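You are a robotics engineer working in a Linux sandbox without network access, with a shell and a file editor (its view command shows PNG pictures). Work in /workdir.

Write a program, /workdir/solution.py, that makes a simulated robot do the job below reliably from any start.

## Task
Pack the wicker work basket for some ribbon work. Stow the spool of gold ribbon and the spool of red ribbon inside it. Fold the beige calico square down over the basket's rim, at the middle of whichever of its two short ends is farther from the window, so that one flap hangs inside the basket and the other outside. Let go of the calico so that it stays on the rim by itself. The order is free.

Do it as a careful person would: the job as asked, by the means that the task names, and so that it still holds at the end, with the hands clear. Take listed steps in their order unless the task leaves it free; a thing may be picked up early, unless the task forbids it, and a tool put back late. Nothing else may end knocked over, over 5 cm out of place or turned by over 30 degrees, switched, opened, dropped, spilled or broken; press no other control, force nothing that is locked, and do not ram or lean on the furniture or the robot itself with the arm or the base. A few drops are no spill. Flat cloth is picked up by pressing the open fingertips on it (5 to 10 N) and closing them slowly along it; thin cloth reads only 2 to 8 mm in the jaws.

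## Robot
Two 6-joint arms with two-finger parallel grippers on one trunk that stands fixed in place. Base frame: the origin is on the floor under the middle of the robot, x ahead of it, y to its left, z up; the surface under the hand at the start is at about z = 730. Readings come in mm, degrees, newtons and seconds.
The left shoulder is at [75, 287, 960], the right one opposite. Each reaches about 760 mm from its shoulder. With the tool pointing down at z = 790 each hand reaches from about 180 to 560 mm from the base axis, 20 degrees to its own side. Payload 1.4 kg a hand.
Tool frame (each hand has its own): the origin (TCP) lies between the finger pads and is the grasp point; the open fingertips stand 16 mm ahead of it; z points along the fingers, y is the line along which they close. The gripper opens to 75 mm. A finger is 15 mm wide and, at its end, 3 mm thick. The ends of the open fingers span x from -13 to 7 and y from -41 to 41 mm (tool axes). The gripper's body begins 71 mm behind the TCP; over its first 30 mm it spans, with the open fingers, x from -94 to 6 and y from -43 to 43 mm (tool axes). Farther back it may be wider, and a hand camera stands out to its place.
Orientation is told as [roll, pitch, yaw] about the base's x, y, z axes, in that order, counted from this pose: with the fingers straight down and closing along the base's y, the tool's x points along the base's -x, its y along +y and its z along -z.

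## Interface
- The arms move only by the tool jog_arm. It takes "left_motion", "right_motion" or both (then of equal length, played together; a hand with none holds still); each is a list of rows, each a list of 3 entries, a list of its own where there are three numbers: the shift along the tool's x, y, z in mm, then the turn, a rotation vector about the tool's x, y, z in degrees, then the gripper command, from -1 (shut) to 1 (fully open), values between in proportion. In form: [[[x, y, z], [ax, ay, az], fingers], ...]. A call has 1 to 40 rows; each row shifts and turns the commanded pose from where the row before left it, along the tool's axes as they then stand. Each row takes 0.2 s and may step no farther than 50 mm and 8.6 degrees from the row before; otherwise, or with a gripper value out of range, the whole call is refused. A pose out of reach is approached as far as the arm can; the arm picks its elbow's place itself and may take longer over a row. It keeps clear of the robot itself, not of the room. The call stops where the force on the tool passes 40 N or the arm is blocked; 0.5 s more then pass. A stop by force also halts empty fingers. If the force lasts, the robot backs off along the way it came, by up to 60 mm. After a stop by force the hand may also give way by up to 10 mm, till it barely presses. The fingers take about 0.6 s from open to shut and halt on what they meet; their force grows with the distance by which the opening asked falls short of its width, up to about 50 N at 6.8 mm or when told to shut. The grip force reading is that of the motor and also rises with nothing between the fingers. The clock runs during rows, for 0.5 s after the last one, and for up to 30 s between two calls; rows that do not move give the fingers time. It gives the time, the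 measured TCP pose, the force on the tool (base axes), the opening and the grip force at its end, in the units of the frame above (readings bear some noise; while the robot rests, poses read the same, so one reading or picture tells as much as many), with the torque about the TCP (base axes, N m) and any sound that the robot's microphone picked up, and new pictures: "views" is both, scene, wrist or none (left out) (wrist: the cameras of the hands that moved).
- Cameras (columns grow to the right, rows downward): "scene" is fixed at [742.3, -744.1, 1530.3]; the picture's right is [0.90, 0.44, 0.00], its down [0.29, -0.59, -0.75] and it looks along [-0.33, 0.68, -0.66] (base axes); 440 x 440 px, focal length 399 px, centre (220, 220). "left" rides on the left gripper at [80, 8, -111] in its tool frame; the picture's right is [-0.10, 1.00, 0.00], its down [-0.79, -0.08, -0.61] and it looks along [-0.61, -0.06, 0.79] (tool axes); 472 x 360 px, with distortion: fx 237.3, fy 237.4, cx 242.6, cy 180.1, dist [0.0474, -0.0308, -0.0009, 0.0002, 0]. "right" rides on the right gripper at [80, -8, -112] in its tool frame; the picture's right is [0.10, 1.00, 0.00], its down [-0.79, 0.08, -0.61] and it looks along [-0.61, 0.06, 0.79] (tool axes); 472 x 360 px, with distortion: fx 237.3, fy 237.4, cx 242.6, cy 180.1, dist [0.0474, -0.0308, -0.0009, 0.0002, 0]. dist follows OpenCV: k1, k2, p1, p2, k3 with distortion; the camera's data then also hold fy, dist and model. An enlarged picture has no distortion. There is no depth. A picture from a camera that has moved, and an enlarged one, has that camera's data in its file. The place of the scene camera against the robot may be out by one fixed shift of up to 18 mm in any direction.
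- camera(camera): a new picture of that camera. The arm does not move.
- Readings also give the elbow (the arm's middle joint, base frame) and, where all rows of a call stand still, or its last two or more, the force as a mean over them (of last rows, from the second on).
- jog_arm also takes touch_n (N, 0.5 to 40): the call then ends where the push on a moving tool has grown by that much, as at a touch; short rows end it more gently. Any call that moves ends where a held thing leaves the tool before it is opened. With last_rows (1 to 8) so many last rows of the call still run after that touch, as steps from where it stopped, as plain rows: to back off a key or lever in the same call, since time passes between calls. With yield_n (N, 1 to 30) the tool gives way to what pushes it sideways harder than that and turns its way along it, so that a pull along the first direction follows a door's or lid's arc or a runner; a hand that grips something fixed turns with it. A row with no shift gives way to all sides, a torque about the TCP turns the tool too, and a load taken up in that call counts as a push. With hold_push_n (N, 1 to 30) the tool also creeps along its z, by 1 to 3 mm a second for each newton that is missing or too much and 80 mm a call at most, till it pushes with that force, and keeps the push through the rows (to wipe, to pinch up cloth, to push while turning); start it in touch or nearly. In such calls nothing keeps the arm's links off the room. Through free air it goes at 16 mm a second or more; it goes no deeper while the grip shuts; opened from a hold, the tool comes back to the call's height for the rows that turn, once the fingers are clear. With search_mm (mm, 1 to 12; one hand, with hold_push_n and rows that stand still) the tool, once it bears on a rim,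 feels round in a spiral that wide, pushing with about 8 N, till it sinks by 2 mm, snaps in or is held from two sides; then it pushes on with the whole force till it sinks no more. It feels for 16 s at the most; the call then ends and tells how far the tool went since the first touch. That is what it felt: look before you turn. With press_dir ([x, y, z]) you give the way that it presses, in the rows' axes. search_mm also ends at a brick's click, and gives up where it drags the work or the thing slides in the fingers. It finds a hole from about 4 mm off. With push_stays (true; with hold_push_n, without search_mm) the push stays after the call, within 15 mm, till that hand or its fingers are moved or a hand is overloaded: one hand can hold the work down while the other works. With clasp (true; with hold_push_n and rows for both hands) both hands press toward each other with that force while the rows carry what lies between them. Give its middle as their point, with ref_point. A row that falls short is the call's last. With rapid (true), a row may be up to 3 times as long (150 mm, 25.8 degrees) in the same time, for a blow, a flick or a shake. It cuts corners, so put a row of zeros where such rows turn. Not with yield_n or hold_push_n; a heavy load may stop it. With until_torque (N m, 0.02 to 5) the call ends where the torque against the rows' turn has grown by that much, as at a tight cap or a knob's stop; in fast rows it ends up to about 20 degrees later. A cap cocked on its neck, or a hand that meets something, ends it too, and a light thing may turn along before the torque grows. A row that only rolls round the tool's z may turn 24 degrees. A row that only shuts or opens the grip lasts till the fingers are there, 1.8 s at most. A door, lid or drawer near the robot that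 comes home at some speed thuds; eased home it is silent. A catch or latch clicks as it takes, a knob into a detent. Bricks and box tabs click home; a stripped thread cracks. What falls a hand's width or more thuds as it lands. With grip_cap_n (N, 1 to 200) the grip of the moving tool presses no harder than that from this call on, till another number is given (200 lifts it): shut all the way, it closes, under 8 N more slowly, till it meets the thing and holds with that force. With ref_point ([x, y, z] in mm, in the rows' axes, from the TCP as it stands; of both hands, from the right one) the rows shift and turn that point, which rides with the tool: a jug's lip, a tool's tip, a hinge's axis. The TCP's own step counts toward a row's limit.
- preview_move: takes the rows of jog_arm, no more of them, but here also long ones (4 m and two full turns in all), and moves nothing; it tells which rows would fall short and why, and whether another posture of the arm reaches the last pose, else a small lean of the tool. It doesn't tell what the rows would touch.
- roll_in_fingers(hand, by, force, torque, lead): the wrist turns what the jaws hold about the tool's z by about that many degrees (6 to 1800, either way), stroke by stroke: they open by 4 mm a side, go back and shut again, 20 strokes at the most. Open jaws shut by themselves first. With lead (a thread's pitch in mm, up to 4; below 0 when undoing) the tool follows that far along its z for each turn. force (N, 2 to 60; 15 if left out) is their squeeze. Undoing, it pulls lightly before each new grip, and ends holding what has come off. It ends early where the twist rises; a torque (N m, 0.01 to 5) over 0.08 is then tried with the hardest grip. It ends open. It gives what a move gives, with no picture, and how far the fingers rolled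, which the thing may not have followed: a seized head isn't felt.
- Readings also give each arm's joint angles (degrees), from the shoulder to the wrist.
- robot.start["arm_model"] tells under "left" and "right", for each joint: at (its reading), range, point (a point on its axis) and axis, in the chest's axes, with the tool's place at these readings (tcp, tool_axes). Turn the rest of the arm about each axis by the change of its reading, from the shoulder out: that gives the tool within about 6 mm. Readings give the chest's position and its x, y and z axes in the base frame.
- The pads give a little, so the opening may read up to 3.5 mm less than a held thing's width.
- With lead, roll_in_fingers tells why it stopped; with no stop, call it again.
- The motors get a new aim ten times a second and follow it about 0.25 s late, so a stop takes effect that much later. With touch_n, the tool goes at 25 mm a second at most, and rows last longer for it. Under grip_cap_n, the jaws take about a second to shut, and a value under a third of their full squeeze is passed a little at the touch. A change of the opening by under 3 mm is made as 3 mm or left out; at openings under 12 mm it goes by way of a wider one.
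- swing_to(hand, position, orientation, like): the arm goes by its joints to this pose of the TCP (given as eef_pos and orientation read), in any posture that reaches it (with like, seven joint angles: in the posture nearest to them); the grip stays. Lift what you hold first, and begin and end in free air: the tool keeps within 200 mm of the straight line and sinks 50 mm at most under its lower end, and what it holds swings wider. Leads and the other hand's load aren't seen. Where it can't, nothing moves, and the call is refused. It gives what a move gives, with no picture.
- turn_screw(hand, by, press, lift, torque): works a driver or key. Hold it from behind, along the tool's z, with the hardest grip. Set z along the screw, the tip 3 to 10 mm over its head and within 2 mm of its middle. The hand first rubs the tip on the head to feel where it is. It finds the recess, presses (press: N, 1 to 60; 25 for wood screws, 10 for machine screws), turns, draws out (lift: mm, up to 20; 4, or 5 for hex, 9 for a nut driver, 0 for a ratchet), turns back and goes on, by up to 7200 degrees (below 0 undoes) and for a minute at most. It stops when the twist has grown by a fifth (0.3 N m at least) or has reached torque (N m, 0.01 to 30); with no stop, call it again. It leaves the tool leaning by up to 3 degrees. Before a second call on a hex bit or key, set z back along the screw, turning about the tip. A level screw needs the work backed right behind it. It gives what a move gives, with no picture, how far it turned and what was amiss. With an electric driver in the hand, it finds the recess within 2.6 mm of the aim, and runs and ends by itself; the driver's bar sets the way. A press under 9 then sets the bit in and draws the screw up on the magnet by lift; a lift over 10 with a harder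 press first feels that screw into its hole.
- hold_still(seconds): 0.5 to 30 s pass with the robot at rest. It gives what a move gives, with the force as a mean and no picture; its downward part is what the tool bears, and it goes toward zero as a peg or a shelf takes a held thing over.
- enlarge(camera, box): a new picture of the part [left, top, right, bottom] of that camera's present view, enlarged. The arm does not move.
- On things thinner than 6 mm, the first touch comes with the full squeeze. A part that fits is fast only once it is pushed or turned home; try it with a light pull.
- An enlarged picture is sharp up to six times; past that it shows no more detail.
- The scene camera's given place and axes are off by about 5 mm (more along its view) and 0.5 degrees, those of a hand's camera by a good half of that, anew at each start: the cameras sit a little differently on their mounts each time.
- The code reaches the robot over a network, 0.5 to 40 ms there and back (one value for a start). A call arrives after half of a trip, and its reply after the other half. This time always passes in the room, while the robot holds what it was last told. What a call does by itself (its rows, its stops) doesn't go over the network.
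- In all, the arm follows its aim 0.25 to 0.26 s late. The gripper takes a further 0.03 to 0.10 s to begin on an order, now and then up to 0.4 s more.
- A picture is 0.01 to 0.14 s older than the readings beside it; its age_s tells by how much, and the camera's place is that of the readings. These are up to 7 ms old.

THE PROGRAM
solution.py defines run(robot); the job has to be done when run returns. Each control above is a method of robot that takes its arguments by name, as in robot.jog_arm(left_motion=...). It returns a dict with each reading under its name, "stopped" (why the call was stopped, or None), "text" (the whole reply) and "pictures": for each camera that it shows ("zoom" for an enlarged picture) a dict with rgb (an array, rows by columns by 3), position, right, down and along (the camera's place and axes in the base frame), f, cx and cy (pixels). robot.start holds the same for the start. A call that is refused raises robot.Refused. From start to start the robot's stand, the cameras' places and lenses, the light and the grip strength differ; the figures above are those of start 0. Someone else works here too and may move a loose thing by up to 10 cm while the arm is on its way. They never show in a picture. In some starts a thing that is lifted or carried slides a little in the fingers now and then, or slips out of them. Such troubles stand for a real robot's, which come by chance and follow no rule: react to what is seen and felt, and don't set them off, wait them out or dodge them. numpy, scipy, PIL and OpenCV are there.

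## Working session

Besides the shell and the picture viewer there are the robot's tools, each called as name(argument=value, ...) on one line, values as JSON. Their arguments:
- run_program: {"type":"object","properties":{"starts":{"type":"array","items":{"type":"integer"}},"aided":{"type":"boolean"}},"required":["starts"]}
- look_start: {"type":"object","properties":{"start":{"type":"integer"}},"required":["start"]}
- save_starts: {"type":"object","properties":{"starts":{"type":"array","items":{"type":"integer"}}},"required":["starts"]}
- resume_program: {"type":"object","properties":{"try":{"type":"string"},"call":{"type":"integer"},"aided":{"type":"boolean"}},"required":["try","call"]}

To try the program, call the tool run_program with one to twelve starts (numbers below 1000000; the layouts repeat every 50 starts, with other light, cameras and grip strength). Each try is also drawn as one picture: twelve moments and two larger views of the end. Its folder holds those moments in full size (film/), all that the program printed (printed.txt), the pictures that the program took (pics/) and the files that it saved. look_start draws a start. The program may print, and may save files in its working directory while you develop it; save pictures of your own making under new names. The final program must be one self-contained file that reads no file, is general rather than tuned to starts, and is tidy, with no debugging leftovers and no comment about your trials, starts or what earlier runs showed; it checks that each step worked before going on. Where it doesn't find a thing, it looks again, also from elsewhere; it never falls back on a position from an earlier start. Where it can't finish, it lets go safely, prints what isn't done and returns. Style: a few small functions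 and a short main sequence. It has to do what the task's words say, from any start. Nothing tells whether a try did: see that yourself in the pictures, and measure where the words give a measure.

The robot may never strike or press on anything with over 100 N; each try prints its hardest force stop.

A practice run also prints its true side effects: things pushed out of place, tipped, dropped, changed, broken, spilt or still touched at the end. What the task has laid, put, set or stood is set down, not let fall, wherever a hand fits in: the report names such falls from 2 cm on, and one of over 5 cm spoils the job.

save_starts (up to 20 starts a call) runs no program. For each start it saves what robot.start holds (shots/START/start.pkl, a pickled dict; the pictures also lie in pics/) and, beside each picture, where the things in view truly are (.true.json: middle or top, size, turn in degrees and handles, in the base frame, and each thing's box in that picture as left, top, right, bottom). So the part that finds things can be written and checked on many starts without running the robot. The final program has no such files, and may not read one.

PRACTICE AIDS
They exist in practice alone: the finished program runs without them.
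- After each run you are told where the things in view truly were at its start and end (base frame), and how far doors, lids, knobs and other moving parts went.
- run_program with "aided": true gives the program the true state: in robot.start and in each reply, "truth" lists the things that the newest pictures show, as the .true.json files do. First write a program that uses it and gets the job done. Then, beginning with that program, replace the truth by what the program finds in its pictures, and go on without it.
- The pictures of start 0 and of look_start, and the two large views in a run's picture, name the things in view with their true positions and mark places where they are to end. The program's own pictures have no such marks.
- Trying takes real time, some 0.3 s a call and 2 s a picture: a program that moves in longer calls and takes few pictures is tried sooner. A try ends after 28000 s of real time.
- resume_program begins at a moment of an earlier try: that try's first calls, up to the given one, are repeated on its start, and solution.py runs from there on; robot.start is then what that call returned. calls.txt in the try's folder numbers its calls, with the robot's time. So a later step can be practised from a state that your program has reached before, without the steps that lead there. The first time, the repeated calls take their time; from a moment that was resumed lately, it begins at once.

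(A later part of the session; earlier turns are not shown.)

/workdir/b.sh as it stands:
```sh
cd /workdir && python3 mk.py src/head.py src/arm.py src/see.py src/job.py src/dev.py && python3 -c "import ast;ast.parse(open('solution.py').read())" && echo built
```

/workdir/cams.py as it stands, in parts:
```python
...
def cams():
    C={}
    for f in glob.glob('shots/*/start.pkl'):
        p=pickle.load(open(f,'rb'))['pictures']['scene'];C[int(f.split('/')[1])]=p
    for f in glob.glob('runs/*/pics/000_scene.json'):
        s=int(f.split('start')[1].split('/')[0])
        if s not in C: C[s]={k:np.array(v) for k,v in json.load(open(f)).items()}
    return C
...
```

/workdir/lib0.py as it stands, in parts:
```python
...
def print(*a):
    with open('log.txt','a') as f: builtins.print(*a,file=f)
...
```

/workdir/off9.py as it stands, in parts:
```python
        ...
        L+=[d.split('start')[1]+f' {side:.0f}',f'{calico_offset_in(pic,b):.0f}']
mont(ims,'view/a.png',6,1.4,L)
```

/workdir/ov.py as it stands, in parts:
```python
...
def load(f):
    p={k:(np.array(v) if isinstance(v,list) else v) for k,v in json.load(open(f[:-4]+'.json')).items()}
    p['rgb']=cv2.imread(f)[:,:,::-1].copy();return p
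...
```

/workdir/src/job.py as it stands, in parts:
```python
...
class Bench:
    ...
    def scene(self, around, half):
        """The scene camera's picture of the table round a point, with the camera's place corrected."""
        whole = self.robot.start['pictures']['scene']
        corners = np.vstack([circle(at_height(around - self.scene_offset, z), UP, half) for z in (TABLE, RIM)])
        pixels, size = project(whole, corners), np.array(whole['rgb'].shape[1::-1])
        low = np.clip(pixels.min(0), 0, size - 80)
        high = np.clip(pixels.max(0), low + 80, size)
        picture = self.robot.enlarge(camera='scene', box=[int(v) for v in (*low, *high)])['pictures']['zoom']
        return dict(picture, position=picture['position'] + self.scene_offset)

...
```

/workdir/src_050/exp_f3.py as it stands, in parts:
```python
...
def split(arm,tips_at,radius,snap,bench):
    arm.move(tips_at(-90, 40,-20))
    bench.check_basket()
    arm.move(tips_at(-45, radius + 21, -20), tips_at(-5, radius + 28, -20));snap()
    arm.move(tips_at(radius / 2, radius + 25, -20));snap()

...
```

run_program(starts=[112,113,114,115,116,117,118,119,120,121,122,123])

```text
start 112: the program ran to its end; ended at 231 s after 159 calls; force stops 0; side effects: none; picture: runs/057_start112/film.png
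truly, at the start (base frame, mm): ribbon spool middle [606.0, -193.0, 765.0], turned 32.0 degrees; work basket middle [705.0, 60.0, 775.0], turned 0.0 degrees; ribbon spool middle [640.0, -85.0, 765.0], turned -90.0 degrees; calico square middle [410.0, 101.0, 731.0], its own corners [[304.0, 201.0, 731.0], [306.0, 7.0, 732.0], [503.0, 8.0, 733.0], [501.0, 201.0, 732.0]], 100% lying open; woven pouch middle [393.0, -447.0, 747.0]; dotted lining middle [365.0, -578.0, 733.0], its own corners [[267.0, -512.0, 733.0], [368.0, -690.0, 734.0], [453.0, -621.0, 736.0], [373.0, -489.0, 746.0]], 100% lying open; gold strap end middle [370.0, -338.0, 732.0]; gold strap middle [484.0, -352.0, 760.0]; woven pouch middle [465.0, -326.0, 748.0]; flowered ribbon end middle [551.0, -518.0, 734.0]; leather tag middle [605.0, 244.0, 731.0], turned -82.0 degrees
truly, at the end (base frame, mm): ribbon spool middle [781.0, 54.0, 774.0], turned 71.0 degrees; work basket middle [707.0, 68.0, 775.0], turned -2.0 degrees; ribbon spool middle [646.0, 48.0, 773.0], turned -57.0 degrees; calico square middle [573.0, 66.0, 780.0], its own corners [[541.0, 121.0, 732.0], [549.0, 11.0, 730.0], [608.0, -7.0, 746.0], [598.0, 148.0, 738.0]], 28% lying open; dotted lining middle [365.0, -578.0, 733.0], its own corners [[267.0, -512.0, 733.0], [368.0, -690.0, 734.0], [453.0, -621.0, 736.0], [373.0, -489.0, 746.0]], 100% lying open; pressing board middle [425.0, 490.0, 741.0], turned -90.0 degrees; woven pouch middle [393.0, -447.0, 747.0]; gold strap end middle [370.0, -338.0, 732.0]; gold strap middle [484.0, -352.0, 760.0]; woven pouch middle [465.0, -326.0, 747.0]
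done: calico on the rim
done: gold spool in the basket
done: red spool in the basket
done: basket back in its place

start 113: the program ran to its end; ended at 215 s after 154 calls; force stops 0; side effects: none; picture: runs/057_start113/film.png
truly, at the start (base frame, mm): ribbon spool middle [556.0, -143.0, 765.0], turned 32.0 degrees; work basket middle [655.0, 110.0, 775.0], turned 0.0 degrees; ribbon spool middle [590.0, -35.0, 765.0], turned -90.0 degrees; calico square middle [360.0, 151.0, 731.0], its own corners [[254.0, 251.0, 731.0], [256.0, 57.0, 732.0], [453.0, 58.0, 733.0], [451.0, 251.0, 732.0]], 100% lying open; woven pouch middle [343.0, -397.0, 747.0]; dotted lining middle [315.0, -528.0, 733.0], its own corners [[217.0, -462.0, 733.0], [318.0, -640.0, 734.0], [403.0, -571.0, 736.0], [323.0, -439.0, 746.0]], 100% lying open; gold strap end middle [320.0, -288.0, 732.0]; gold strap middle [434.0, -302.0, 760.0]; woven pouch middle [415.0, -276.0, 748.0]; flowered ribbon end middle [501.0, -468.0, 734.0]; flowered ribbon middle [564.0, -483.0, 734.0]; leather tag middle [555.0, 294.0, 731.0], turned -82.0 degrees; leather tag middle [607.0, 290.0, 731.0], turned -91.0 degrees; crochet hook middle [510.0, -116.0, 732.0], turned -90.0 degrees; gold ribbon middle [477.0, -158.0, 731.0]
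truly, at the end (base frame, mm): ribbon spool middle [732.0, 76.0, 774.0], turned 63.0 degrees; work basket middle [658.0, 105.0, 775.0], turned 3.0 degrees; ribbon spool middle [636.0, 59.0, 774.0], turned -52.0 degrees; calico square middle [514.0, 98.0, 782.0], its own corners [[510.0, 210.0, 747.0], [484.0, 36.0, 731.0], [528.0, 64.0, 762.0], [556.0, 165.0, 740.0]], 30% lying open; dotted lining middle [315.0, -528.0, 733.0], its own corners [[217.0, -462.0, 733.0], [318.0, -640.0, 734.0], [403.0, -571.0, 736.0], [323.0, -439.0, 746.0]], 100% lying open; pressing board middle [375.0, 540.0, 741.0], turned -90.0 degrees; woven pouch middle [343.0, -397.0, 747.0]; gold strap end middle [320.0, -288.0, 732.0]; sponge middle [-110.0, 740.0, 816.0]; flowered ribbon end middle [501.0, -468.0, 734.0]; gold strap middle [434.0, -302.0, 760.0]; woven pouch middle [415.0, -276.0, 747.0]
truly, parts that move: eyelet press lever turns from 0 (shut) to 40 (open) degrees: -0 at the start, -0 to -0 on the way, -0 at the end
done: calico on the rim
done: gold spool in the basket
done: red spool in the basket
done: basket back in its place

start 114: the program ran to its end; ended at 252 s after 175 calls; force stops 0; side effects: none; picture: runs/057_start114/film.png
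truly, at the start (base frame, mm): ribbon spool middle [556.0, -193.0, 765.0], turned 32.0 degrees; work basket middle [655.0, 60.0, 775.0], turned 0.0 degrees; ribbon spool middle [590.0, -85.0, 765.0], turned -90.0 degrees; calico square middle [360.0, 101.0, 731.0], its own corners [[254.0, 201.0, 731.0], [256.0, 7.0, 732.0], [453.0, 8.0, 733.0], [451.0, 201.0, 732.0]], 100% lying open; woven pouch middle [343.0, -447.0, 747.0]; dotted lining middle [315.0, -578.0, 733.0], its own corners [[217.0, -512.0, 733.0], [318.0, -690.0, 734.0], [403.0, -621.0, 736.0], [323.0, -489.0, 746.0]], 100% lying open; gold strap end middle [320.0, -338.0, 732.0]; gold strap middle [434.0, -352.0, 760.0]; woven pouch middle [415.0, -326.0, 748.0]; flowered ribbon end middle [501.0, -518.0, 734.0]; leather tag middle [555.0, 244.0, 731.0], turned -82.0 degrees; flowered ribbon middle [564.0, -533.0, 734.0]; leather tag middle [607.0, 240.0, 731.0], turned -91.0 degrees; pressing board middle [375.0, 490.0, 741.0], turned -90.0 degrees; gold ribbon middle [477.0, -208.0, 731.0]
truly, at the end (base frame, mm): ribbon spool middle [712.0, 44.0, 774.0], turned 69.0 degrees; work basket middle [656.0, 51.0, 775.0], turned -1.0 degrees; ribbon spool middle [618.0, 95.0, 774.0], turned -46.0 degrees; calico square middle [523.0, 69.0, 782.0], its own corners [[530.0, 171.0, 759.0], [469.0, 13.0, 731.0], [525.0, 39.0, 762.0], [605.0, 122.0, 738.0]], 36% lying open; dotted lining middle [315.0, -578.0, 733.0], its own corners [[217.0, -512.0, 733.0], [318.0, -690.0, 734.0], [403.0, -621.0, 736.0], [323.0, -489.0, 746.0]], 100% lying open; pressing board middle [375.0, 490.0, 741.0], turned -90.0 degrees; woven pouch middle [343.0, -447.0, 747.0]; gold strap end middle [320.0, -338.0, 732.0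]; gold strap middle [434.0, -352.0, 760.0]; flowered ribbon end middle [501.0, -518.0, 734.0]; woven pouch middle [415.0, -326.0, 747.0]
truly, parts that move: eyelet press lever turns from 0 (shut) to 40 (open) degrees: -0 at the start, -0 to -0 on the way, -0 at the end; iron heat dial turns from 0 (shut) to 270 (open) degrees: 0 at the start, 0 to 0 on the way, 0 at the end
done: calico on the rim
done: gold spool in the basket
done: red spool in the basket
done: basket back in its place

start 115: the program ran to its end; ended at 239 s after 164 calls; force stops 0; side effects: none; picture: runs/057_start115/film.png
truly, at the start (base frame, mm): ribbon spool middle [506.0, -93.0, 765.0], turned 32.0 degrees; work basket middle [605.0, 160.0, 775.0], turned 0.0 degrees; ribbon spool middle [540.0, 15.0, 765.0], turned -90.0 degrees; calico square middle [310.0, 201.0, 731.0], its own corners [[204.0, 301.0, 731.0], [206.0, 107.0, 732.0], [403.0, 108.0, 733.0], [401.0, 301.0, 732.0]], 100% lying open; woven pouch middle [293.0, -347.0, 747.0]; dotted lining middle [265.0, -478.0, 733.0], its own corners [[167.0, -412.0, 733.0], [268.0, -590.0, 734.0], [353.0, -521.0, 736.0], [273.0, -389.0, 746.0]], 100% lying open; flowered ribbon end middle [451.0, -418.0, 734.0]; gold strap middle [384.0, -252.0, 760.0]; gold strap end middle [270.0, -238.0, 732.0]; woven pouch middle [365.0, -226.0, 748.0]; flowered ribbon middle [514.0, -433.0, 734.0]; leather tag middle [505.0, 344.0, 731.0], turned -82.0 degrees; leather tag middle [557.0, 340.0, 731.0], turned -91.0 degrees; leather tag middle [599.0, 336.0, 731.0], turned -100.0 degrees; tiny orange yarn hank middle [581.0, -276.0, 733.0]; crochet hook middle [460.0, -66.0, 732.0], turned -90.0 degrees
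truly, at the end (base frame, mm): ribbon spool middle [671.0, 117.0, 774.0], turned 64.0 degrees; work basket middle [601.0, 153.0, 775.0], turned -3.0 degrees; ribbon spool middle [530.0, 149.0, 773.0], turned -68.0 degrees; calico square middle [464.0, 172.0, 784.0], its own corners [[463.0, 182.0, 733.0], [427.0, 116.0, 731.0], [487.0, 86.0, 744.0], [481.0, 224.0, 760.0]], 25% lying open; dotted lining middle [265.0, -478.0, 733.0], its own corners [[167.0, -412.0, 733.0], [268.0, -590.0, 734.0], [353.0, -521.0, 736.0], [273.0, -389.0, 746.0]], 100% lying open; pressing board middle [325.0, 590.0, 741.0], turned -90.0 degrees; woven pouch middle [293.0, -347.0, 747.0]; flowered ribbon end middle [451.0, -417.0, 734.0]; gold strap end middle [270.0, -238.0, 732.0]; binder clip arm middle [534.0, -584.0, 741.0], turned to -0.0 degrees (shut 0.0, open 34.0); gold strap middle [384.0, -252.0, 760.0]; flowered ribbon middle [514.0, -433.0, 734.0]; unfinished pouch middle [507.0, -740.0, 742.0]
truly, parts that move: eyelet press lever turns from 0 (shut) to 40 (open) degrees: -0 at the start, -0 to -0 on the way, -0 at the end; binder clip arm turns from 0 (shut) to 34 (open) degrees: -0 at the start, -0 to -0 on the way, -0 at the end
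done: calico on the rim
done: gold spool in the basket
done: red spool in the basket
done: basket back in its place

start 116: the program ran to its end; ended at 227 s after 150 calls; force stops 0; side effects: none; picture: runs/057_start116/film.png
truly, at the start (base frame, mm): ribbon spool middle [606.0, -143.0, 765.0], turned 32.0 degrees; work basket middle [705.0, 110.0, 775.0], turned 0.0 degrees; ribbon spool middle [640.0, -35.0, 765.0], turned -90.0 degrees; calico square middle [410.0, 151.0, 731.0], its own corners [[304.0, 251.0, 731.0], [306.0, 57.0, 732.0], [503.0, 58.0, 733.0], [501.0, 251.0, 732.0]], 100% lying open; woven pouch middle [393.0, -397.0, 747.0]; dotted lining middle [365.0, -528.0, 733.0], its own corners [[267.0, -462.0, 733.0], [368.0, -640.0, 734.0], [453.0, -571.0, 736.0], [373.0, -439.0, 746.0]], 100% lying open; gold strap end middle [370.0, -288.0, 732.0]; gold strap middle [484.0, -302.0, 760.0]; woven pouch middle [465.0, -276.0, 748.0]; flowered ribbon end middle [551.0, -468.0, 734.0]; leather tag middle [605.0, 294.0, 731.0], turned -82.0 degrees; flowered ribbon middle [614.0, -483.0, 734.0]
truly, at the end (base frame, mm): ribbon spool middle [749.0, 94.0, 774.0], turned 74.0 degrees; work basket middle [696.0, 115.0, 775.0], turned 2.0 degrees; ribbon spool middle [630.0, 88.0, 773.0], turned -79.0 degrees; calico square middle [555.0, 123.0, 780.0], its own corners [[562.0, 235.0, 752.0], [534.0, 71.0, 732.0], [567.0, 54.0, 760.0], [617.0, 183.0, 740.0]], 37% lying open; dotted lining middle [365.0, -528.0, 733.0], its own corners [[267.0, -462.0, 733.0], [368.0, -640.0, 734.0], [453.0, -571.0, 736.0], [373.0, -439.0, 746.0]], 100% lying open; pressing board middle [425.0, 540.0, 741.0], turned -90.0 degrees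; woven pouch middle [393.0, -397.0, 747.0]; sponge middle [-60.0, 740.0, 816.0]; gold strap end middle [370.0, -288.0, 732.0]; gold strap middle [484.0, -302.0, 760.0]
done: calico on the rim
done: gold spool in the basket
done: red spool in the basket
done: basket back in its place

start 117: the program ran to its end; ended at 247 s after 166 calls; force stops 0; side effects: none; picture: runs/057_start117/film.png
truly, at the start (base frame, mm): ribbon spool middle [556.0, -93.0, 765.0], turned 32.0 degrees; work basket middle [655.0, 160.0, 775.0], turned 0.0 degrees; ribbon spool middle [590.0, 15.0, 765.0], turned -90.0 degrees; calico square middle [360.0, 201.0, 731.0], its own corners [[254.0, 301.0, 731.0], [256.0, 107.0, 732.0], [453.0, 108.0, 733.0], [451.0, 301.0, 732.0]], 100% lying open; dotted lining middle [315.0, -478.0, 733.0], its own corners [[217.0, -412.0, 733.0], [318.0, -590.0, 734.0], [403.0, -521.0, 736.0], [323.0, -389.0, 746.0]], 100% lying open; woven pouch middle [343.0, -347.0, 747.0]; gold strap end middle [320.0, -238.0, 732.0]; gold strap middle [434.0, -252.0, 760.0]; flowered ribbon end middle [501.0, -418.0, 734.0]; woven pouch middle [415.0, -226.0, 748.0]; leather tag middle [555.0, 344.0, 731.0], turned -82.0 degrees; flowered ribbon middle [564.0, -433.0, 734.0]; leather tag middle [607.0, 340.0, 731.0], turned -91.0 degrees; pressing board middle [375.0, 590.0, 741.0], turned -90.0 degrees; leather tag middle [649.0, 336.0, 731.0], turned -100.0 degrees
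truly, at the end (base frame, mm): ribbon spool middle [697.0, 124.0, 774.0], turned 42.0 degrees; work basket middle [653.0, 156.0, 775.0], turned 4.0 degrees; ribbon spool middle [633.0, 180.0, 774.0], turned -43.0 degrees; calico square middle [516.0, 133.0, 781.0], its own corners [[475.0, 215.0, 731.0], [495.0, 63.0, 733.0], [578.0, 73.0, 770.0], [535.0, 220.0, 738.0]], 28% lying open; dotted lining middle [315.0, -478.0, 733.0], its own corners [[217.0, -412.0, 733.0], [318.0, -590.0, 734.0], [403.0, -521.0, 736.0], [323.0, -389.0, 746.0]], 100% lying open; pressing board middle [375.0, 590.0, 741.0], turned -90.0 degrees; woven pouch middle [343.0, -347.0, 747.0]; sponge middle [-110.0, 790.0, 816.0]; flowered ribbon end middle [501.0, -418.0, 734.0]; gold strap end middle [320.0, -238.0, 732.0]
done: calico on the rim
done: gold spool in the basket
done: red spool in the basket
done: basket back in its place

start 118: the program ran to its end; ended at 310 s after 212 calls; force stops 0; side effects: none; picture: runs/057_start118/film.png
truly, at the start (base frame, mm): ribbon spool middle [606.0, -193.0, 765.0], turned 32.0 degrees; work basket middle [705.0, 60.0, 775.0], turned 0.0 degrees; ribbon spool middle [640.0, -85.0, 765.0], turned -90.0 degrees; calico square middle [410.0, 101.0, 731.0], its own corners [[304.0, 201.0, 731.0], [306.0, 7.0, 732.0], [503.0, 8.0, 733.0], [501.0, 201.0, 732.0]], 100% lying open; woven pouch middle [393.0, -447.0, 747.0]; dotted lining middle [365.0, -578.0, 733.0], its own corners [[267.0, -512.0, 733.0], [368.0, -690.0, 734.0], [453.0, -621.0, 736.0], [373.0, -489.0, 746.0]], 100% lying open; gold strap end middle [370.0, -338.0, 732.0]; gold strap middle [484.0, -352.0, 760.0]; woven pouch middle [465.0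, -326.0, 748.0]; flowered ribbon end middle [551.0, -518.0, 734.0]
truly, at the end (base frame, mm): ribbon spool middle [765.0, 36.0, 775.0], turned 64.0 degrees; work basket middle [693.0, 64.0, 775.0], turned -7.0 degrees; ribbon spool middle [626.0, 54.0, 773.0], turned -51.0 degrees; calico square middle [541.0, 73.0, 776.0], its own corners [[534.0, 193.0, 731.0], [461.0, 15.0, 739.0], [588.0, -8.0, 807.0], [584.0, 143.0, 750.0]], 41% lying open; dotted lining middle [365.0, -578.0, 733.0], its own corners [[267.0, -512.0, 733.0], [368.0, -690.0, 734.0], [453.0, -621.0, 736.0], [373.0, -489.0, 746.0]], 100% lying open; woven pouch middle [393.0, -447.0, 747.0]; sponge middle [-60.0, 690.0, 816.0]; pressing board middle [425.0, 490.0, 741.0], turned -90.0 degrees; gold strap end middle [370.0, -338.0, 732.0]; gold strap middle [484.0, -352.0, 760.0]; spray bottle middle [-50.0, 880.0, 935.0], turned -90.0 degrees; iron heat dial middle [450.0, 840.0, 817.0], turned to 0.0 degrees (shut 0.0, open 270.0); woven pouch middle [465.0, -326.0, 747.0]; flowered ribbon end middle [551.0, -518.0, 734.0]
truly, parts that move: iron heat dial turns from 0 (shut) to 270 (open) degrees: 0 at the start, 0 to 0 on the way, 0 at the end; eyelet press ram slides from 0 (shut) to 22 (open) mm: -0 at the start, -0 to -0 on the way, -0 at the end; spray bottle trigger turns from 0 (shut) to 20 (open) degrees: -0 at the start, -0 to -0 on the way, -0 at the end
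done: calico on the rim
done: gold spool in the basket
done: red spool in the basket
done: basket back in its place

start 119: the program ran to its end; ended at 261 s after 182 calls; force stops 0; side effects: none; picture: runs/057_start119/film.png
truly, at the start (base frame, mm): ribbon spool middle [556.0, -143.0, 765.0], turned 32.0 degrees; work basket middle [655.0, 110.0, 775.0], turned 0.0 degrees; ribbon spool middle [590.0, -35.0, 765.0], turned -90.0 degrees; calico square middle [360.0, 151.0, 731.0], its own corners [[254.0, 251.0, 731.0], [256.0, 57.0, 732.0], [453.0, 58.0, 733.0], [451.0, 251.0, 732.0]], 100% lying open; woven pouch middle [343.0, -397.0, 747.0]; dotted lining middle [315.0, -528.0, 733.0], its own corners [[217.0, -462.0, 733.0], [318.0, -640.0, 734.0], [403.0, -571.0, 736.0], [323.0, -439.0, 746.0]], 100% lying open; gold strap end middle [320.0, -288.0, 732.0]; gold strap middle [434.0, -302.0, 760.0]; woven pouch middle [415.0, -276.0, 748.0]; flowered ribbon end middle [501.0, -467.0, 734.0]; flowered ribbon middle [564.0, -483.0, 734.0]; leather tag middle [555.0, 294.0, 731.0], turned -82.0 degrees; leather tag middle [607.0, 290.0, 731.0], turned -91.0 degrees; gold ribbon middle [477.0, -158.0, 731.0]; crochet hook middle [510.0, -116.0, 732.0], turned -90.0 degrees
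truly, at the end (base frame, mm): ribbon spool middle [705.0, 107.0, 774.0], turned 109.0 degrees; work basket middle [647.0, 110.0, 775.0], turned 6.0 degrees; ribbon spool middle [629.0, 142.0, 774.0], turned -44.0 degrees; calico square middle [507.0, 92.0, 780.0], its own corners [[492.0, 204.0, 747.0], [469.0, 21.0, 732.0], [523.0, 39.0, 754.0], [544.0, 164.0, 740.0]], 31% lying open; dotted lining middle [315.0, -528.0, 733.0], its own corners [[217.0, -462.0, 733.0], [318.0, -640.0, 734.0], [403.0, -571.0, 736.0], [323.0, -439.0, 746.0]], 100% lying open; pressing board middle [375.0, 540.0, 741.0], turned -90.0 degrees; woven pouch middle [343.0, -397.0, 747.0]; gold strap end middle [321.0, -288.0, 732.0]; flowered ribbon end middle [501.0, -467.0, 734.0]; gold strap middle [434.0, -302.0, 760.0]; sponge middle [-110.0, 740.0, 816.0]; woven pouch middle [415.0, -276.0, 747.0]; iron heat dial middle [400.0, 890.0, 817.0], turned to 0.0 degrees (shut 0.0, open 270.0); flowered ribbon middle [564.0, -483.0, 734.0]
truly, parts that move: iron heat dial turns from 0 (shut) to 270 (open) degrees: 0 at the start, 0 to 0 on the way, 0 at the end; eyelet press lever turns from 0 (shut) to 40 (open) degrees: -0 at the start, -0 to -0 on the way, -0 at the end
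done: calico on the rim
done: gold spool in the basket
done: red spool in the basket
done: basket back in its place

start 120: the program ran to its end; ended at 228 s after 154 calls; force stops 0; side effects: none; picture: runs/057_start120/film.png
truly, at the start (base frame, mm): ribbon spool middle [556.0, -193.0, 765.0], turned 32.0 degrees; work basket middle [655.0, 60.0, 775.0], turned 0.0 degrees; ribbon spool middle [590.0, -85.0, 765.0], turned -90.0 degrees; calico square middle [360.0, 101.0, 731.0], its own corners [[254.0, 201.0, 731.0], [256.0, 7.0, 732.0], [453.0, 8.0, 733.0], [451.0, 201.0, 732.0]], 100% lying open; woven pouch middle [343.0, -447.0, 747.0]; dotted lining middle [315.0, -578.0, 733.0], its own corners [[217.0, -512.0, 733.0], [318.0, -690.0, 734.0], [403.0, -621.0, 736.0], [323.0, -489.0, 746.0]], 100% lying open; gold strap end middle [320.0, -338.0, 732.0]; gold strap middle [434.0, -352.0, 760.0]; woven pouch middle [415.0, -326.0, 748.0]; flowered ribbon end middle [501.0, -517.0, 734.0]; leather tag middle [555.0, 244.0, 731.0], turned -82.0 degrees; flowered ribbon middle [564.0, -533.0, 734.0]; leather tag middle [607.0, 240.0, 731.0], turned -91.0 degrees; gold ribbon middle [477.0, -208.0, 731.0]; pressing board middle [375.0, 490.0, 741.0], turned -90.0 degrees
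truly, at the end (base frame, mm): ribbon spool middle [704.0, 52.0, 774.0], turned 47.0 degrees; work basket middle [652.0, 74.0, 775.0], turned 3.0 degrees; ribbon spool middle [631.0, 98.0, 774.0], turned -48.0 degrees; calico square middle [523.0, 75.0, 780.0], its own corners [[512.0, 183.0, 763.0], [503.0, 8.0, 730.0], [557.0, -8.0, 742.0], [586.0, 147.0, 741.0]], 36% lying open; pressing board middle [375.0, 490.0, 741.0], turned -90.0 degrees; dotted lining middle [315.0, -578.0, 733.0], its own corners [[217.0, -512.0, 733.0], [318.0, -690.0, 734.0], [403.0, -621.0, 736.0], [323.0, -489.0, 746.0]], 100% lying open; woven pouch middle [343.0, -447.0, 747.0]; iron heat dial middle [400.0, 840.0, 817.0], turned to 0.0 degrees (shut 0.0, open 270.0); iron middle [385.0, 840.0, 814.0], turned 0.0 degrees; gold strap end middle [320.0, -338.0, 732.0]; heatproof iron rest middle [385.0, 840.0, 734.0], turned -90.0 degrees
truly, parts that move: eyelet press lever turns from 0 (shut) to 40 (open) degrees: -0 at the start, -0 to -0 on the way, -0 at the end; iron heat dial turns from 0 (shut) to 270 (open) degrees: 0 at the start, 0 to 0 on the way, 0 at the end
done: calico on the rim
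done: gold spool in the basket
done: red spool in the basket
done: basket back in its place

start 121: the program ran to its end; ended at 207 s after 150 calls; force stops 0; side effects: none; picture: runs/057_start121/film.png
truly, at the start (base frame, mm): ribbon spool middle [506.0, -93.0, 765.0], turned 32.0 degrees; work basket middle [605.0, 160.0, 775.0], turned 0.0 degrees; ribbon spool middle [540.0, 15.0, 765.0], turned -90.0 degrees; calico square middle [310.0, 201.0, 731.0], its own corners [[204.0, 301.0, 731.0], [206.0, 107.0, 732.0], [403.0, 108.0, 733.0], [401.0, 301.0, 732.0]], 100% lying open; woven pouch middle [293.0, -347.0, 747.0]; dotted lining middle [265.0, -478.0, 733.0], its own corners [[167.0, -412.0, 733.0], [268.0, -590.0, 734.0], [353.0, -521.0, 736.0], [273.0, -389.0, 746.0]], 100% lying open; gold strap middle [384.0, -252.0, 760.0]; flowered ribbon end middle [451.0, -417.0, 734.0]; gold strap end middle [270.0, -238.0, 732.0]; woven pouch middle [365.0, -226.0, 748.0]; leather tag middle [505.0, 344.0, 731.0], turned -82.0 degrees; flowered ribbon middle [514.0, -433.0, 734.0]; leather tag middle [557.0, 340.0, 731.0], turned -91.0 degrees; leather tag middle [599.0, 336.0, 731.0], turned -100.0 degrees; crochet hook middle [460.0, -66.0, 732.0], turned -90.0 degrees; tiny orange yarn hank middle [581.0, -276.0, 733.0]
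truly, at the end (base frame, mm): ribbon spool middle [667.0, 131.0, 774.0], turned 63.0 degrees; work basket middle [599.0, 163.0, 775.0], turned 8.0 degrees; ribbon spool middle [583.0, 179.0, 774.0], turned -73.0 degrees; calico square middle [458.0, 140.0, 783.0], its own corners [[451.0, 185.0, 737.0], [423.0, 71.0, 732.0], [470.0, 126.0, 772.0], [473.0, 217.0, 738.0]], 25% lying open; dotted lining middle [265.0, -478.0, 733.0], its own corners [[167.0, -412.0, 733.0], [268.0, -590.0, 734.0], [353.0, -521.0, 736.0], [273.0, -389.0, 746.0]], 100% lying open; pressing board middle [325.0, 590.0, 741.0], turned -90.0 degrees; woven pouch middle [293.0, -347.0, 747.0]; flowered ribbon end middle [451.0, -417.0, 734.0]; gold strap end middle [271.0, -238.0, 732.0]; gold strap middle [384.0, -252.0, 760.0]; binder clip arm middle [535.0, -584.0, 741.0], turned to -0.0 degrees (shut 0.0, open 34.0); flowered ribbon middle [514.0, -433.0, 734.0]; woven pouch middle [365.0, -226.0, 747.0]
truly, parts that move: eyelet press lever turns from 0 (shut) to 40 (open) degrees: -0 at the start, -0 to -0 on the way, -0 at the end; eyelet press ram slides from 0 (shut) to 22 (open) mm: -0 at the start, -0 to -0 on the way, -0 at the end; binder clip arm turns from 0 (shut) to 34 (open) degrees: -0 at the start, -0 to -0 on the way, -0 at the end
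done: calico on the rim
done: gold spool in the basket
done: red spool in the basket
done: basket back in its place

start 122: the program ran to its end; ended at 232 s after 154 calls; force stops 0; side effects: none; picture: runs/057_start122/film.png
truly, at the start (base frame, mm): ribbon spool middle [606.0, -143.0, 765.0], turned 32.0 degrees; work basket middle [705.0, 110.0, 775.0], turned 0.0 degrees; ribbon spool middle [640.0, -35.0, 765.0], turned -90.0 degrees; calico square middle [410.0, 151.0, 731.0], its own corners [[304.0, 251.0, 731.0], [306.0, 57.0, 732.0], [503.0, 58.0, 733.0], [501.0, 251.0, 732.0]], 100% lying open; woven pouch middle [393.0, -397.0, 747.0]; dotted lining middle [365.0, -528.0, 733.0], its own corners [[267.0, -462.0, 733.0], [368.0, -640.0, 734.0], [453.0, -571.0, 736.0], [373.0, -439.0, 746.0]], 100% lying open; gold strap end middle [370.0, -288.0, 732.0]; gold strap middle [484.0, -302.0, 760.0]; woven pouch middle [465.0, -276.0, 748.0]; flowered ribbon end middle [551.0, -468.0, 734.0]; flowered ribbon middle [614.0, -483.0, 734.0]; leather tag middle [605.0, 294.0, 731.0], turned -82.0 degrees
truly, at the end (base frame, mm): ribbon spool middle [757.0, 81.0, 774.0], turned 59.0 degrees; work basket middle [695.0, 108.0, 775.0], turned 2.0 degrees; ribbon spool middle [633.0, 92.0, 773.0], turned -79.0 degrees; calico square middle [556.0, 123.0, 779.0], its own corners [[547.0, 230.0, 731.0], [514.0, 51.0, 732.0], [565.0, 50.0, 756.0], [620.0, 183.0, 753.0]], 29% lying open; dotted lining middle [365.0, -528.0, 733.0], its own corners [[267.0, -462.0, 733.0], [368.0, -640.0, 734.0], [453.0, -571.0, 736.0], [373.0, -439.0, 746.0]], 100% lying open; pressing board middle [425.0, 540.0, 741.0], turned -90.0 degrees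; woven pouch middle [393.0, -397.0, 747.0]; sponge middle [-60.0, 740.0, 816.0]; gold strap end middle [370.0, -288.0, 732.0]
done: calico on the rim
done: gold spool in the basket
done: red spool in the basket
done: basket back in its place

start 123: the program ran to its end; ended at 213 s after 155 calls; force stops 0; side effects: none; picture: runs/057_start123/film.png
truly, at the start (base frame, mm): ribbon spool middle [556.0, -93.0, 765.0], turned 32.0 degrees; work basket middle [655.0, 160.0, 775.0], turned 0.0 degrees; ribbon spool middle [590.0, 15.0, 765.0], turned -90.0 degrees; calico square middle [360.0, 201.0, 731.0], its own corners [[254.0, 301.0, 731.0], [256.0, 107.0, 732.0], [453.0, 108.0, 733.0], [451.0, 301.0, 732.0]], 100% lying open; woven pouch middle [343.0, -347.0, 747.0]; dotted lining middle [315.0, -478.0, 733.0], its own corners [[217.0, -412.0, 733.0], [318.0, -590.0, 734.0], [403.0, -521.0, 736.0], [323.0, -389.0, 746.0]], 100% lying open; gold strap end middle [320.0, -238.0, 732.0]; gold strap middle [434.0, -252.0, 760.0]; flowered ribbon end middle [501.0, -418.0, 734.0]; woven pouch middle [415.0, -226.0, 748.0]; flowered ribbon middle [564.0, -433.0, 734.0]; leather tag middle [555.0, 344.0, 731.0], turned -82.0 degrees; crochet hook middle [510.0, -66.0, 732.0], turned -90.0 degrees; gold ribbon middle [477.0, -108.0, 731.0]
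truly, at the end (base frame, mm): ribbon spool middle [680.0, 216.0, 774.0], turned 67.0 degrees; work basket middle [643.0, 182.0, 775.0], turned 4.0 degrees; ribbon spool middle [595.0, 148.0, 773.0], turned -78.0 degrees; calico square middle [508.0, 168.0, 783.0], its own corners [[497.0, 233.0, 736.0], [480.0, 106.0, 731.0], [541.0, 92.0, 763.0], [540.0, 252.0, 738.0]], 31% lying open; dotted lining middle [315.0, -478.0, 733.0], its own corners [[217.0, -412.0, 733.0], [318.0, -590.0, 734.0], [403.0, -521.0, 736.0], [323.0, -389.0, 746.0]], 100% lying open; pressing board middle [375.0, 590.0, 741.0], turned -90.0 degrees; woven pouch middle [343.0, -347.0, 747.0]; sponge middle [-110.0, 790.0, 816.0]; gold strap end middle [320.0, -238.0, 732.0]; flowered ribbon end middle [501.0, -418.0, 734.0]
truly, parts that move: eyelet press ram slides from 0 (shut) to 22 (open) mm: -0 at the start, -0 to -0 on the way, -0 at the end; eyelet press lever turns from 0 (shut) to 40 (open) degrees: -0 at the start, -0 to -0 on the way, -0 at the end
done: calico on the rim
done: gold spool in the basket
done: red spool in the basket
done: basket back in its place
```

```bash
cd /workdir && cat > ends2.py <<'E'
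import sys,glob,json,cv2,numpy as np
def cell(im,w=330,h=250):
    s=max(w/im.shape[1],h/im.shape[0]);im=cv2.resize(im,None,fx=s,fy=s,interpolation=cv2.INTER_AREA)
    y,x=(im.shape[0]-h)//2,(im.shape[1]-w)//2;return im[y:y+h,x:x+w].copy()
cells=[]
for r in sorted(glob.glob(sys.argv[1]),key=lambda s:int(s.split('start')[-1])):
    sc=np.array(json.load(open(r+'/pics/000_scene.json'))['position'])
    fs=sorted(glob.glob(r+'/pics/*_zoom.json'))
    isS=[np.linalg.norm(np.array(json.load(open(f))['position'])-sc)<1 for f in fs]
    s=[f for f,k in zip(fs,isS) if k][-1];h=[f for f,k in zip(fs,isS) if not k][-1]
    a=cv2.imread(s[:-4]+'png');a=a[a.shape[0]//8:-a.shape[0]//8,a.shape[1]//10:-a.shape[1]//10]
    b=cv2.imread(h[:-4]+'png');H,W=b.shape[:2];b=b[:int(H*.62),int(W*.2):int(W*.82)]
    for im in(a,b):
        c=cell(im);cv2.putText(c,r.split('start')[-1],(3,18),0,0.6,(0,255,255),2);cells.append(c)
n=int(sys.argv[2]) if len(sys.argv)>2 else 4
while len(cells)%n: cells.append(cells[0]*0)
cv2.imwrite('view/a.png',np.vstack([np.hstack(cells[i:i+n]) for i in range(0,len(cells),n)]))
E
python3 ends2.py 'runs/057_*' 4; python3 - <<'E'
import numpy as np
D={112:((707,68,-2),(573,66)),113:((658,105,3),(514,98)),114:((656,51,-1),(523,69)),115:((601,153,-3),(464,172)),116:((696,115,2),(555,123)),117:((653,156,4),(516,133)),118:((693,64,-7),(541,73)),119:((647,110,6),(507,92)),120:((652,74,3),(523,75)),121:((599,163,8),(458,140)),122:((695,108,2),(556,123)),123:((643,182,4),(508,168))}
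for s,((x,y,t),c) in D.items():
    t=np.radians(t);d=np.array(c)-[x,y];print(s,round(d@[np.cos(t),np.sin(t)]),round(d@[-np.sin(t),np.cos(t)]),end=' | ')
E
```

```text
112 -134 -7 | 113 -144 1 | 114 -133 16 | 115 -138 12 | 116 -141 13 | 117 -138 -13 | 118 -152 -10 | 119 -141 -3 | 120 -129 8 | 121 -143 -3 | 122 -138 20 | 123 -136 -5 | 
```

View /workdir/view/a.png

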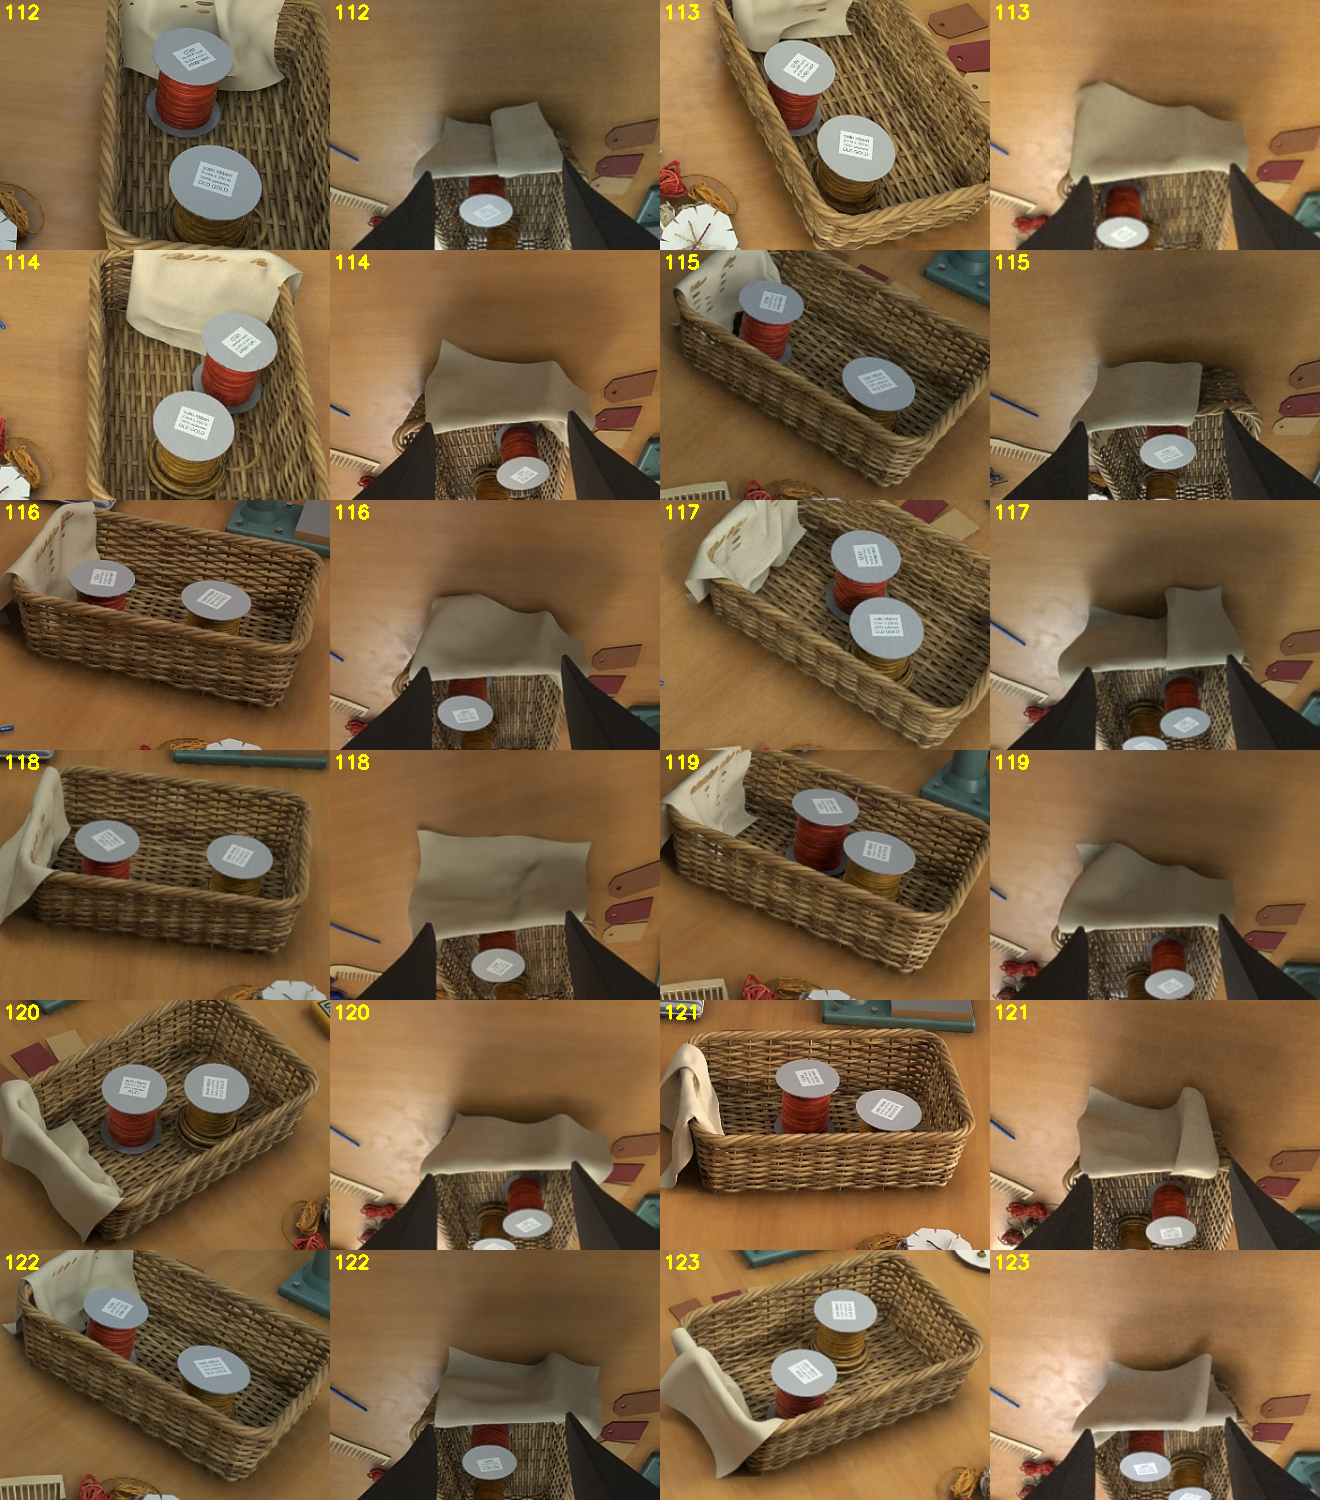

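View /workdir/runs/057_start118/film.png

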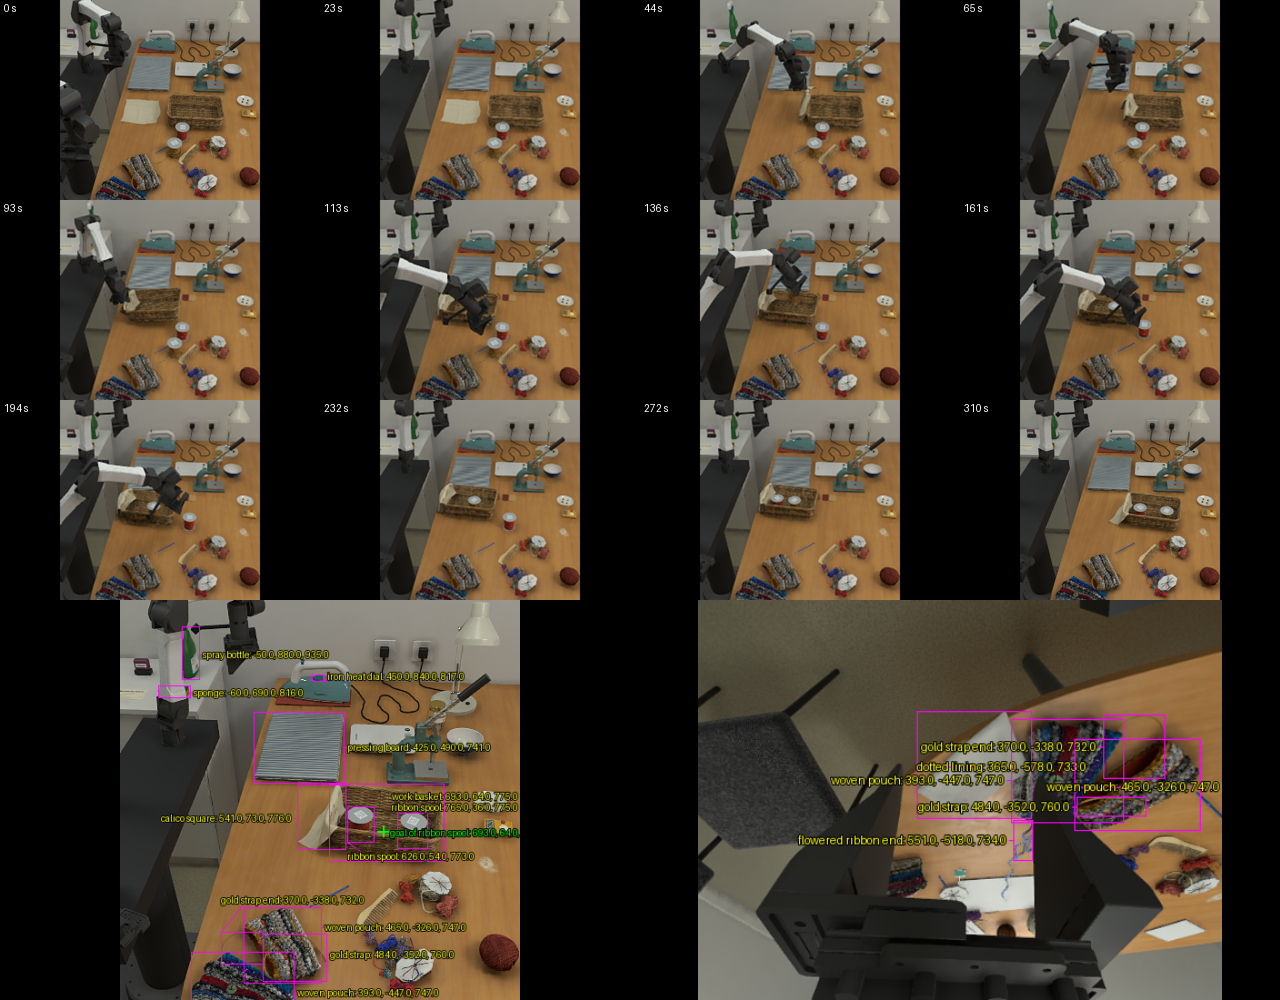

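```bash
cd /workdir && ls runs/057_start118; cat runs/057_start118/printed.txt; for s in 112 118 119 114; do awk '{printf "%s", ($4=="enlarge")?"e":"J"}' runs/057_start$s/calls.txt; echo; done; head -3 runs/057_start118/calls.txt; cp solution.py final_057.py; cp -r src src_057
```

```text
calls.txt
film
film.png
pics
printed.txt
solution.py
done: calico on the rim
done: gold spool in the basket
done: red spool in the basket
done: basket back in its place
JJeeeJJeJeJJeeeeeeeJeJeeeJJJJJeJJeeJJJeJJeJJJJJJJJeeeJeJeeeeJJeJJJJJJJJJJJJeeJJeJeJeJJJeJJJeJJJJJJJeJJeeeeJJeJeJJeJJJJeJeJJJJJJJeJJeeJJJeJJJJJJJJJeeeeeJeJeeeee
JJeeeJJeJeJJeeeeeeeJeJeeeJJeeJJJeJJeJJJJJJJJJJeeeJeJeeeeJJeJJJJJJJJJJJeeJJeJeJeJJJJeJJJeJJJJJJJJeJJeeeeJJeJeJeJeJJeeeeJJeJeJJJJeeeeJJeJeJJJJeeeeJJeJJJJJJJJJJeeJJeJeJeJJJJeJJeJJJJJJJJeJJeeJJeJJJJJJJJJeeeeeJeJeeeee
JJeeeJJeJeJJeeeeeeeJeJeeeJJJeeJJJeJJeJJJJJJJJJJeeeJeJeeeeJJeJJJJJJJJJJJJeeJJeJJJJJJJJJeeJJeJeJJJJeJJJeJJJeJJJJJJJeJJeeeeJJeJeJJeeeeJJeJeJJeJJJeJJeJJJJJJeJJeeJJJeJJJJJJJJeeeeeJeJeeeee
JJeeeJJeJeJJeeeeeeeJeJeeeJJJeJJeeJJJeJJeJJJJJJJJJeeeJeJeeeeJJeJJJJJJJJeeJJeJeJJJJeJJJJeJJJeJJJJJJJJeJJeeeeJJeJeJeJJJJeJJeJJJJJJJeJJeeJJJeJJJJJJJJJeeeeeJeJeeeJJJeJJJJJJJJJeeeee
1 3.3 s jog_arm
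2 4.5 s jog_arm
3 4.5 s enlarge
```

```bash
cd /workdir && bash b.sh
```

```text
built
```

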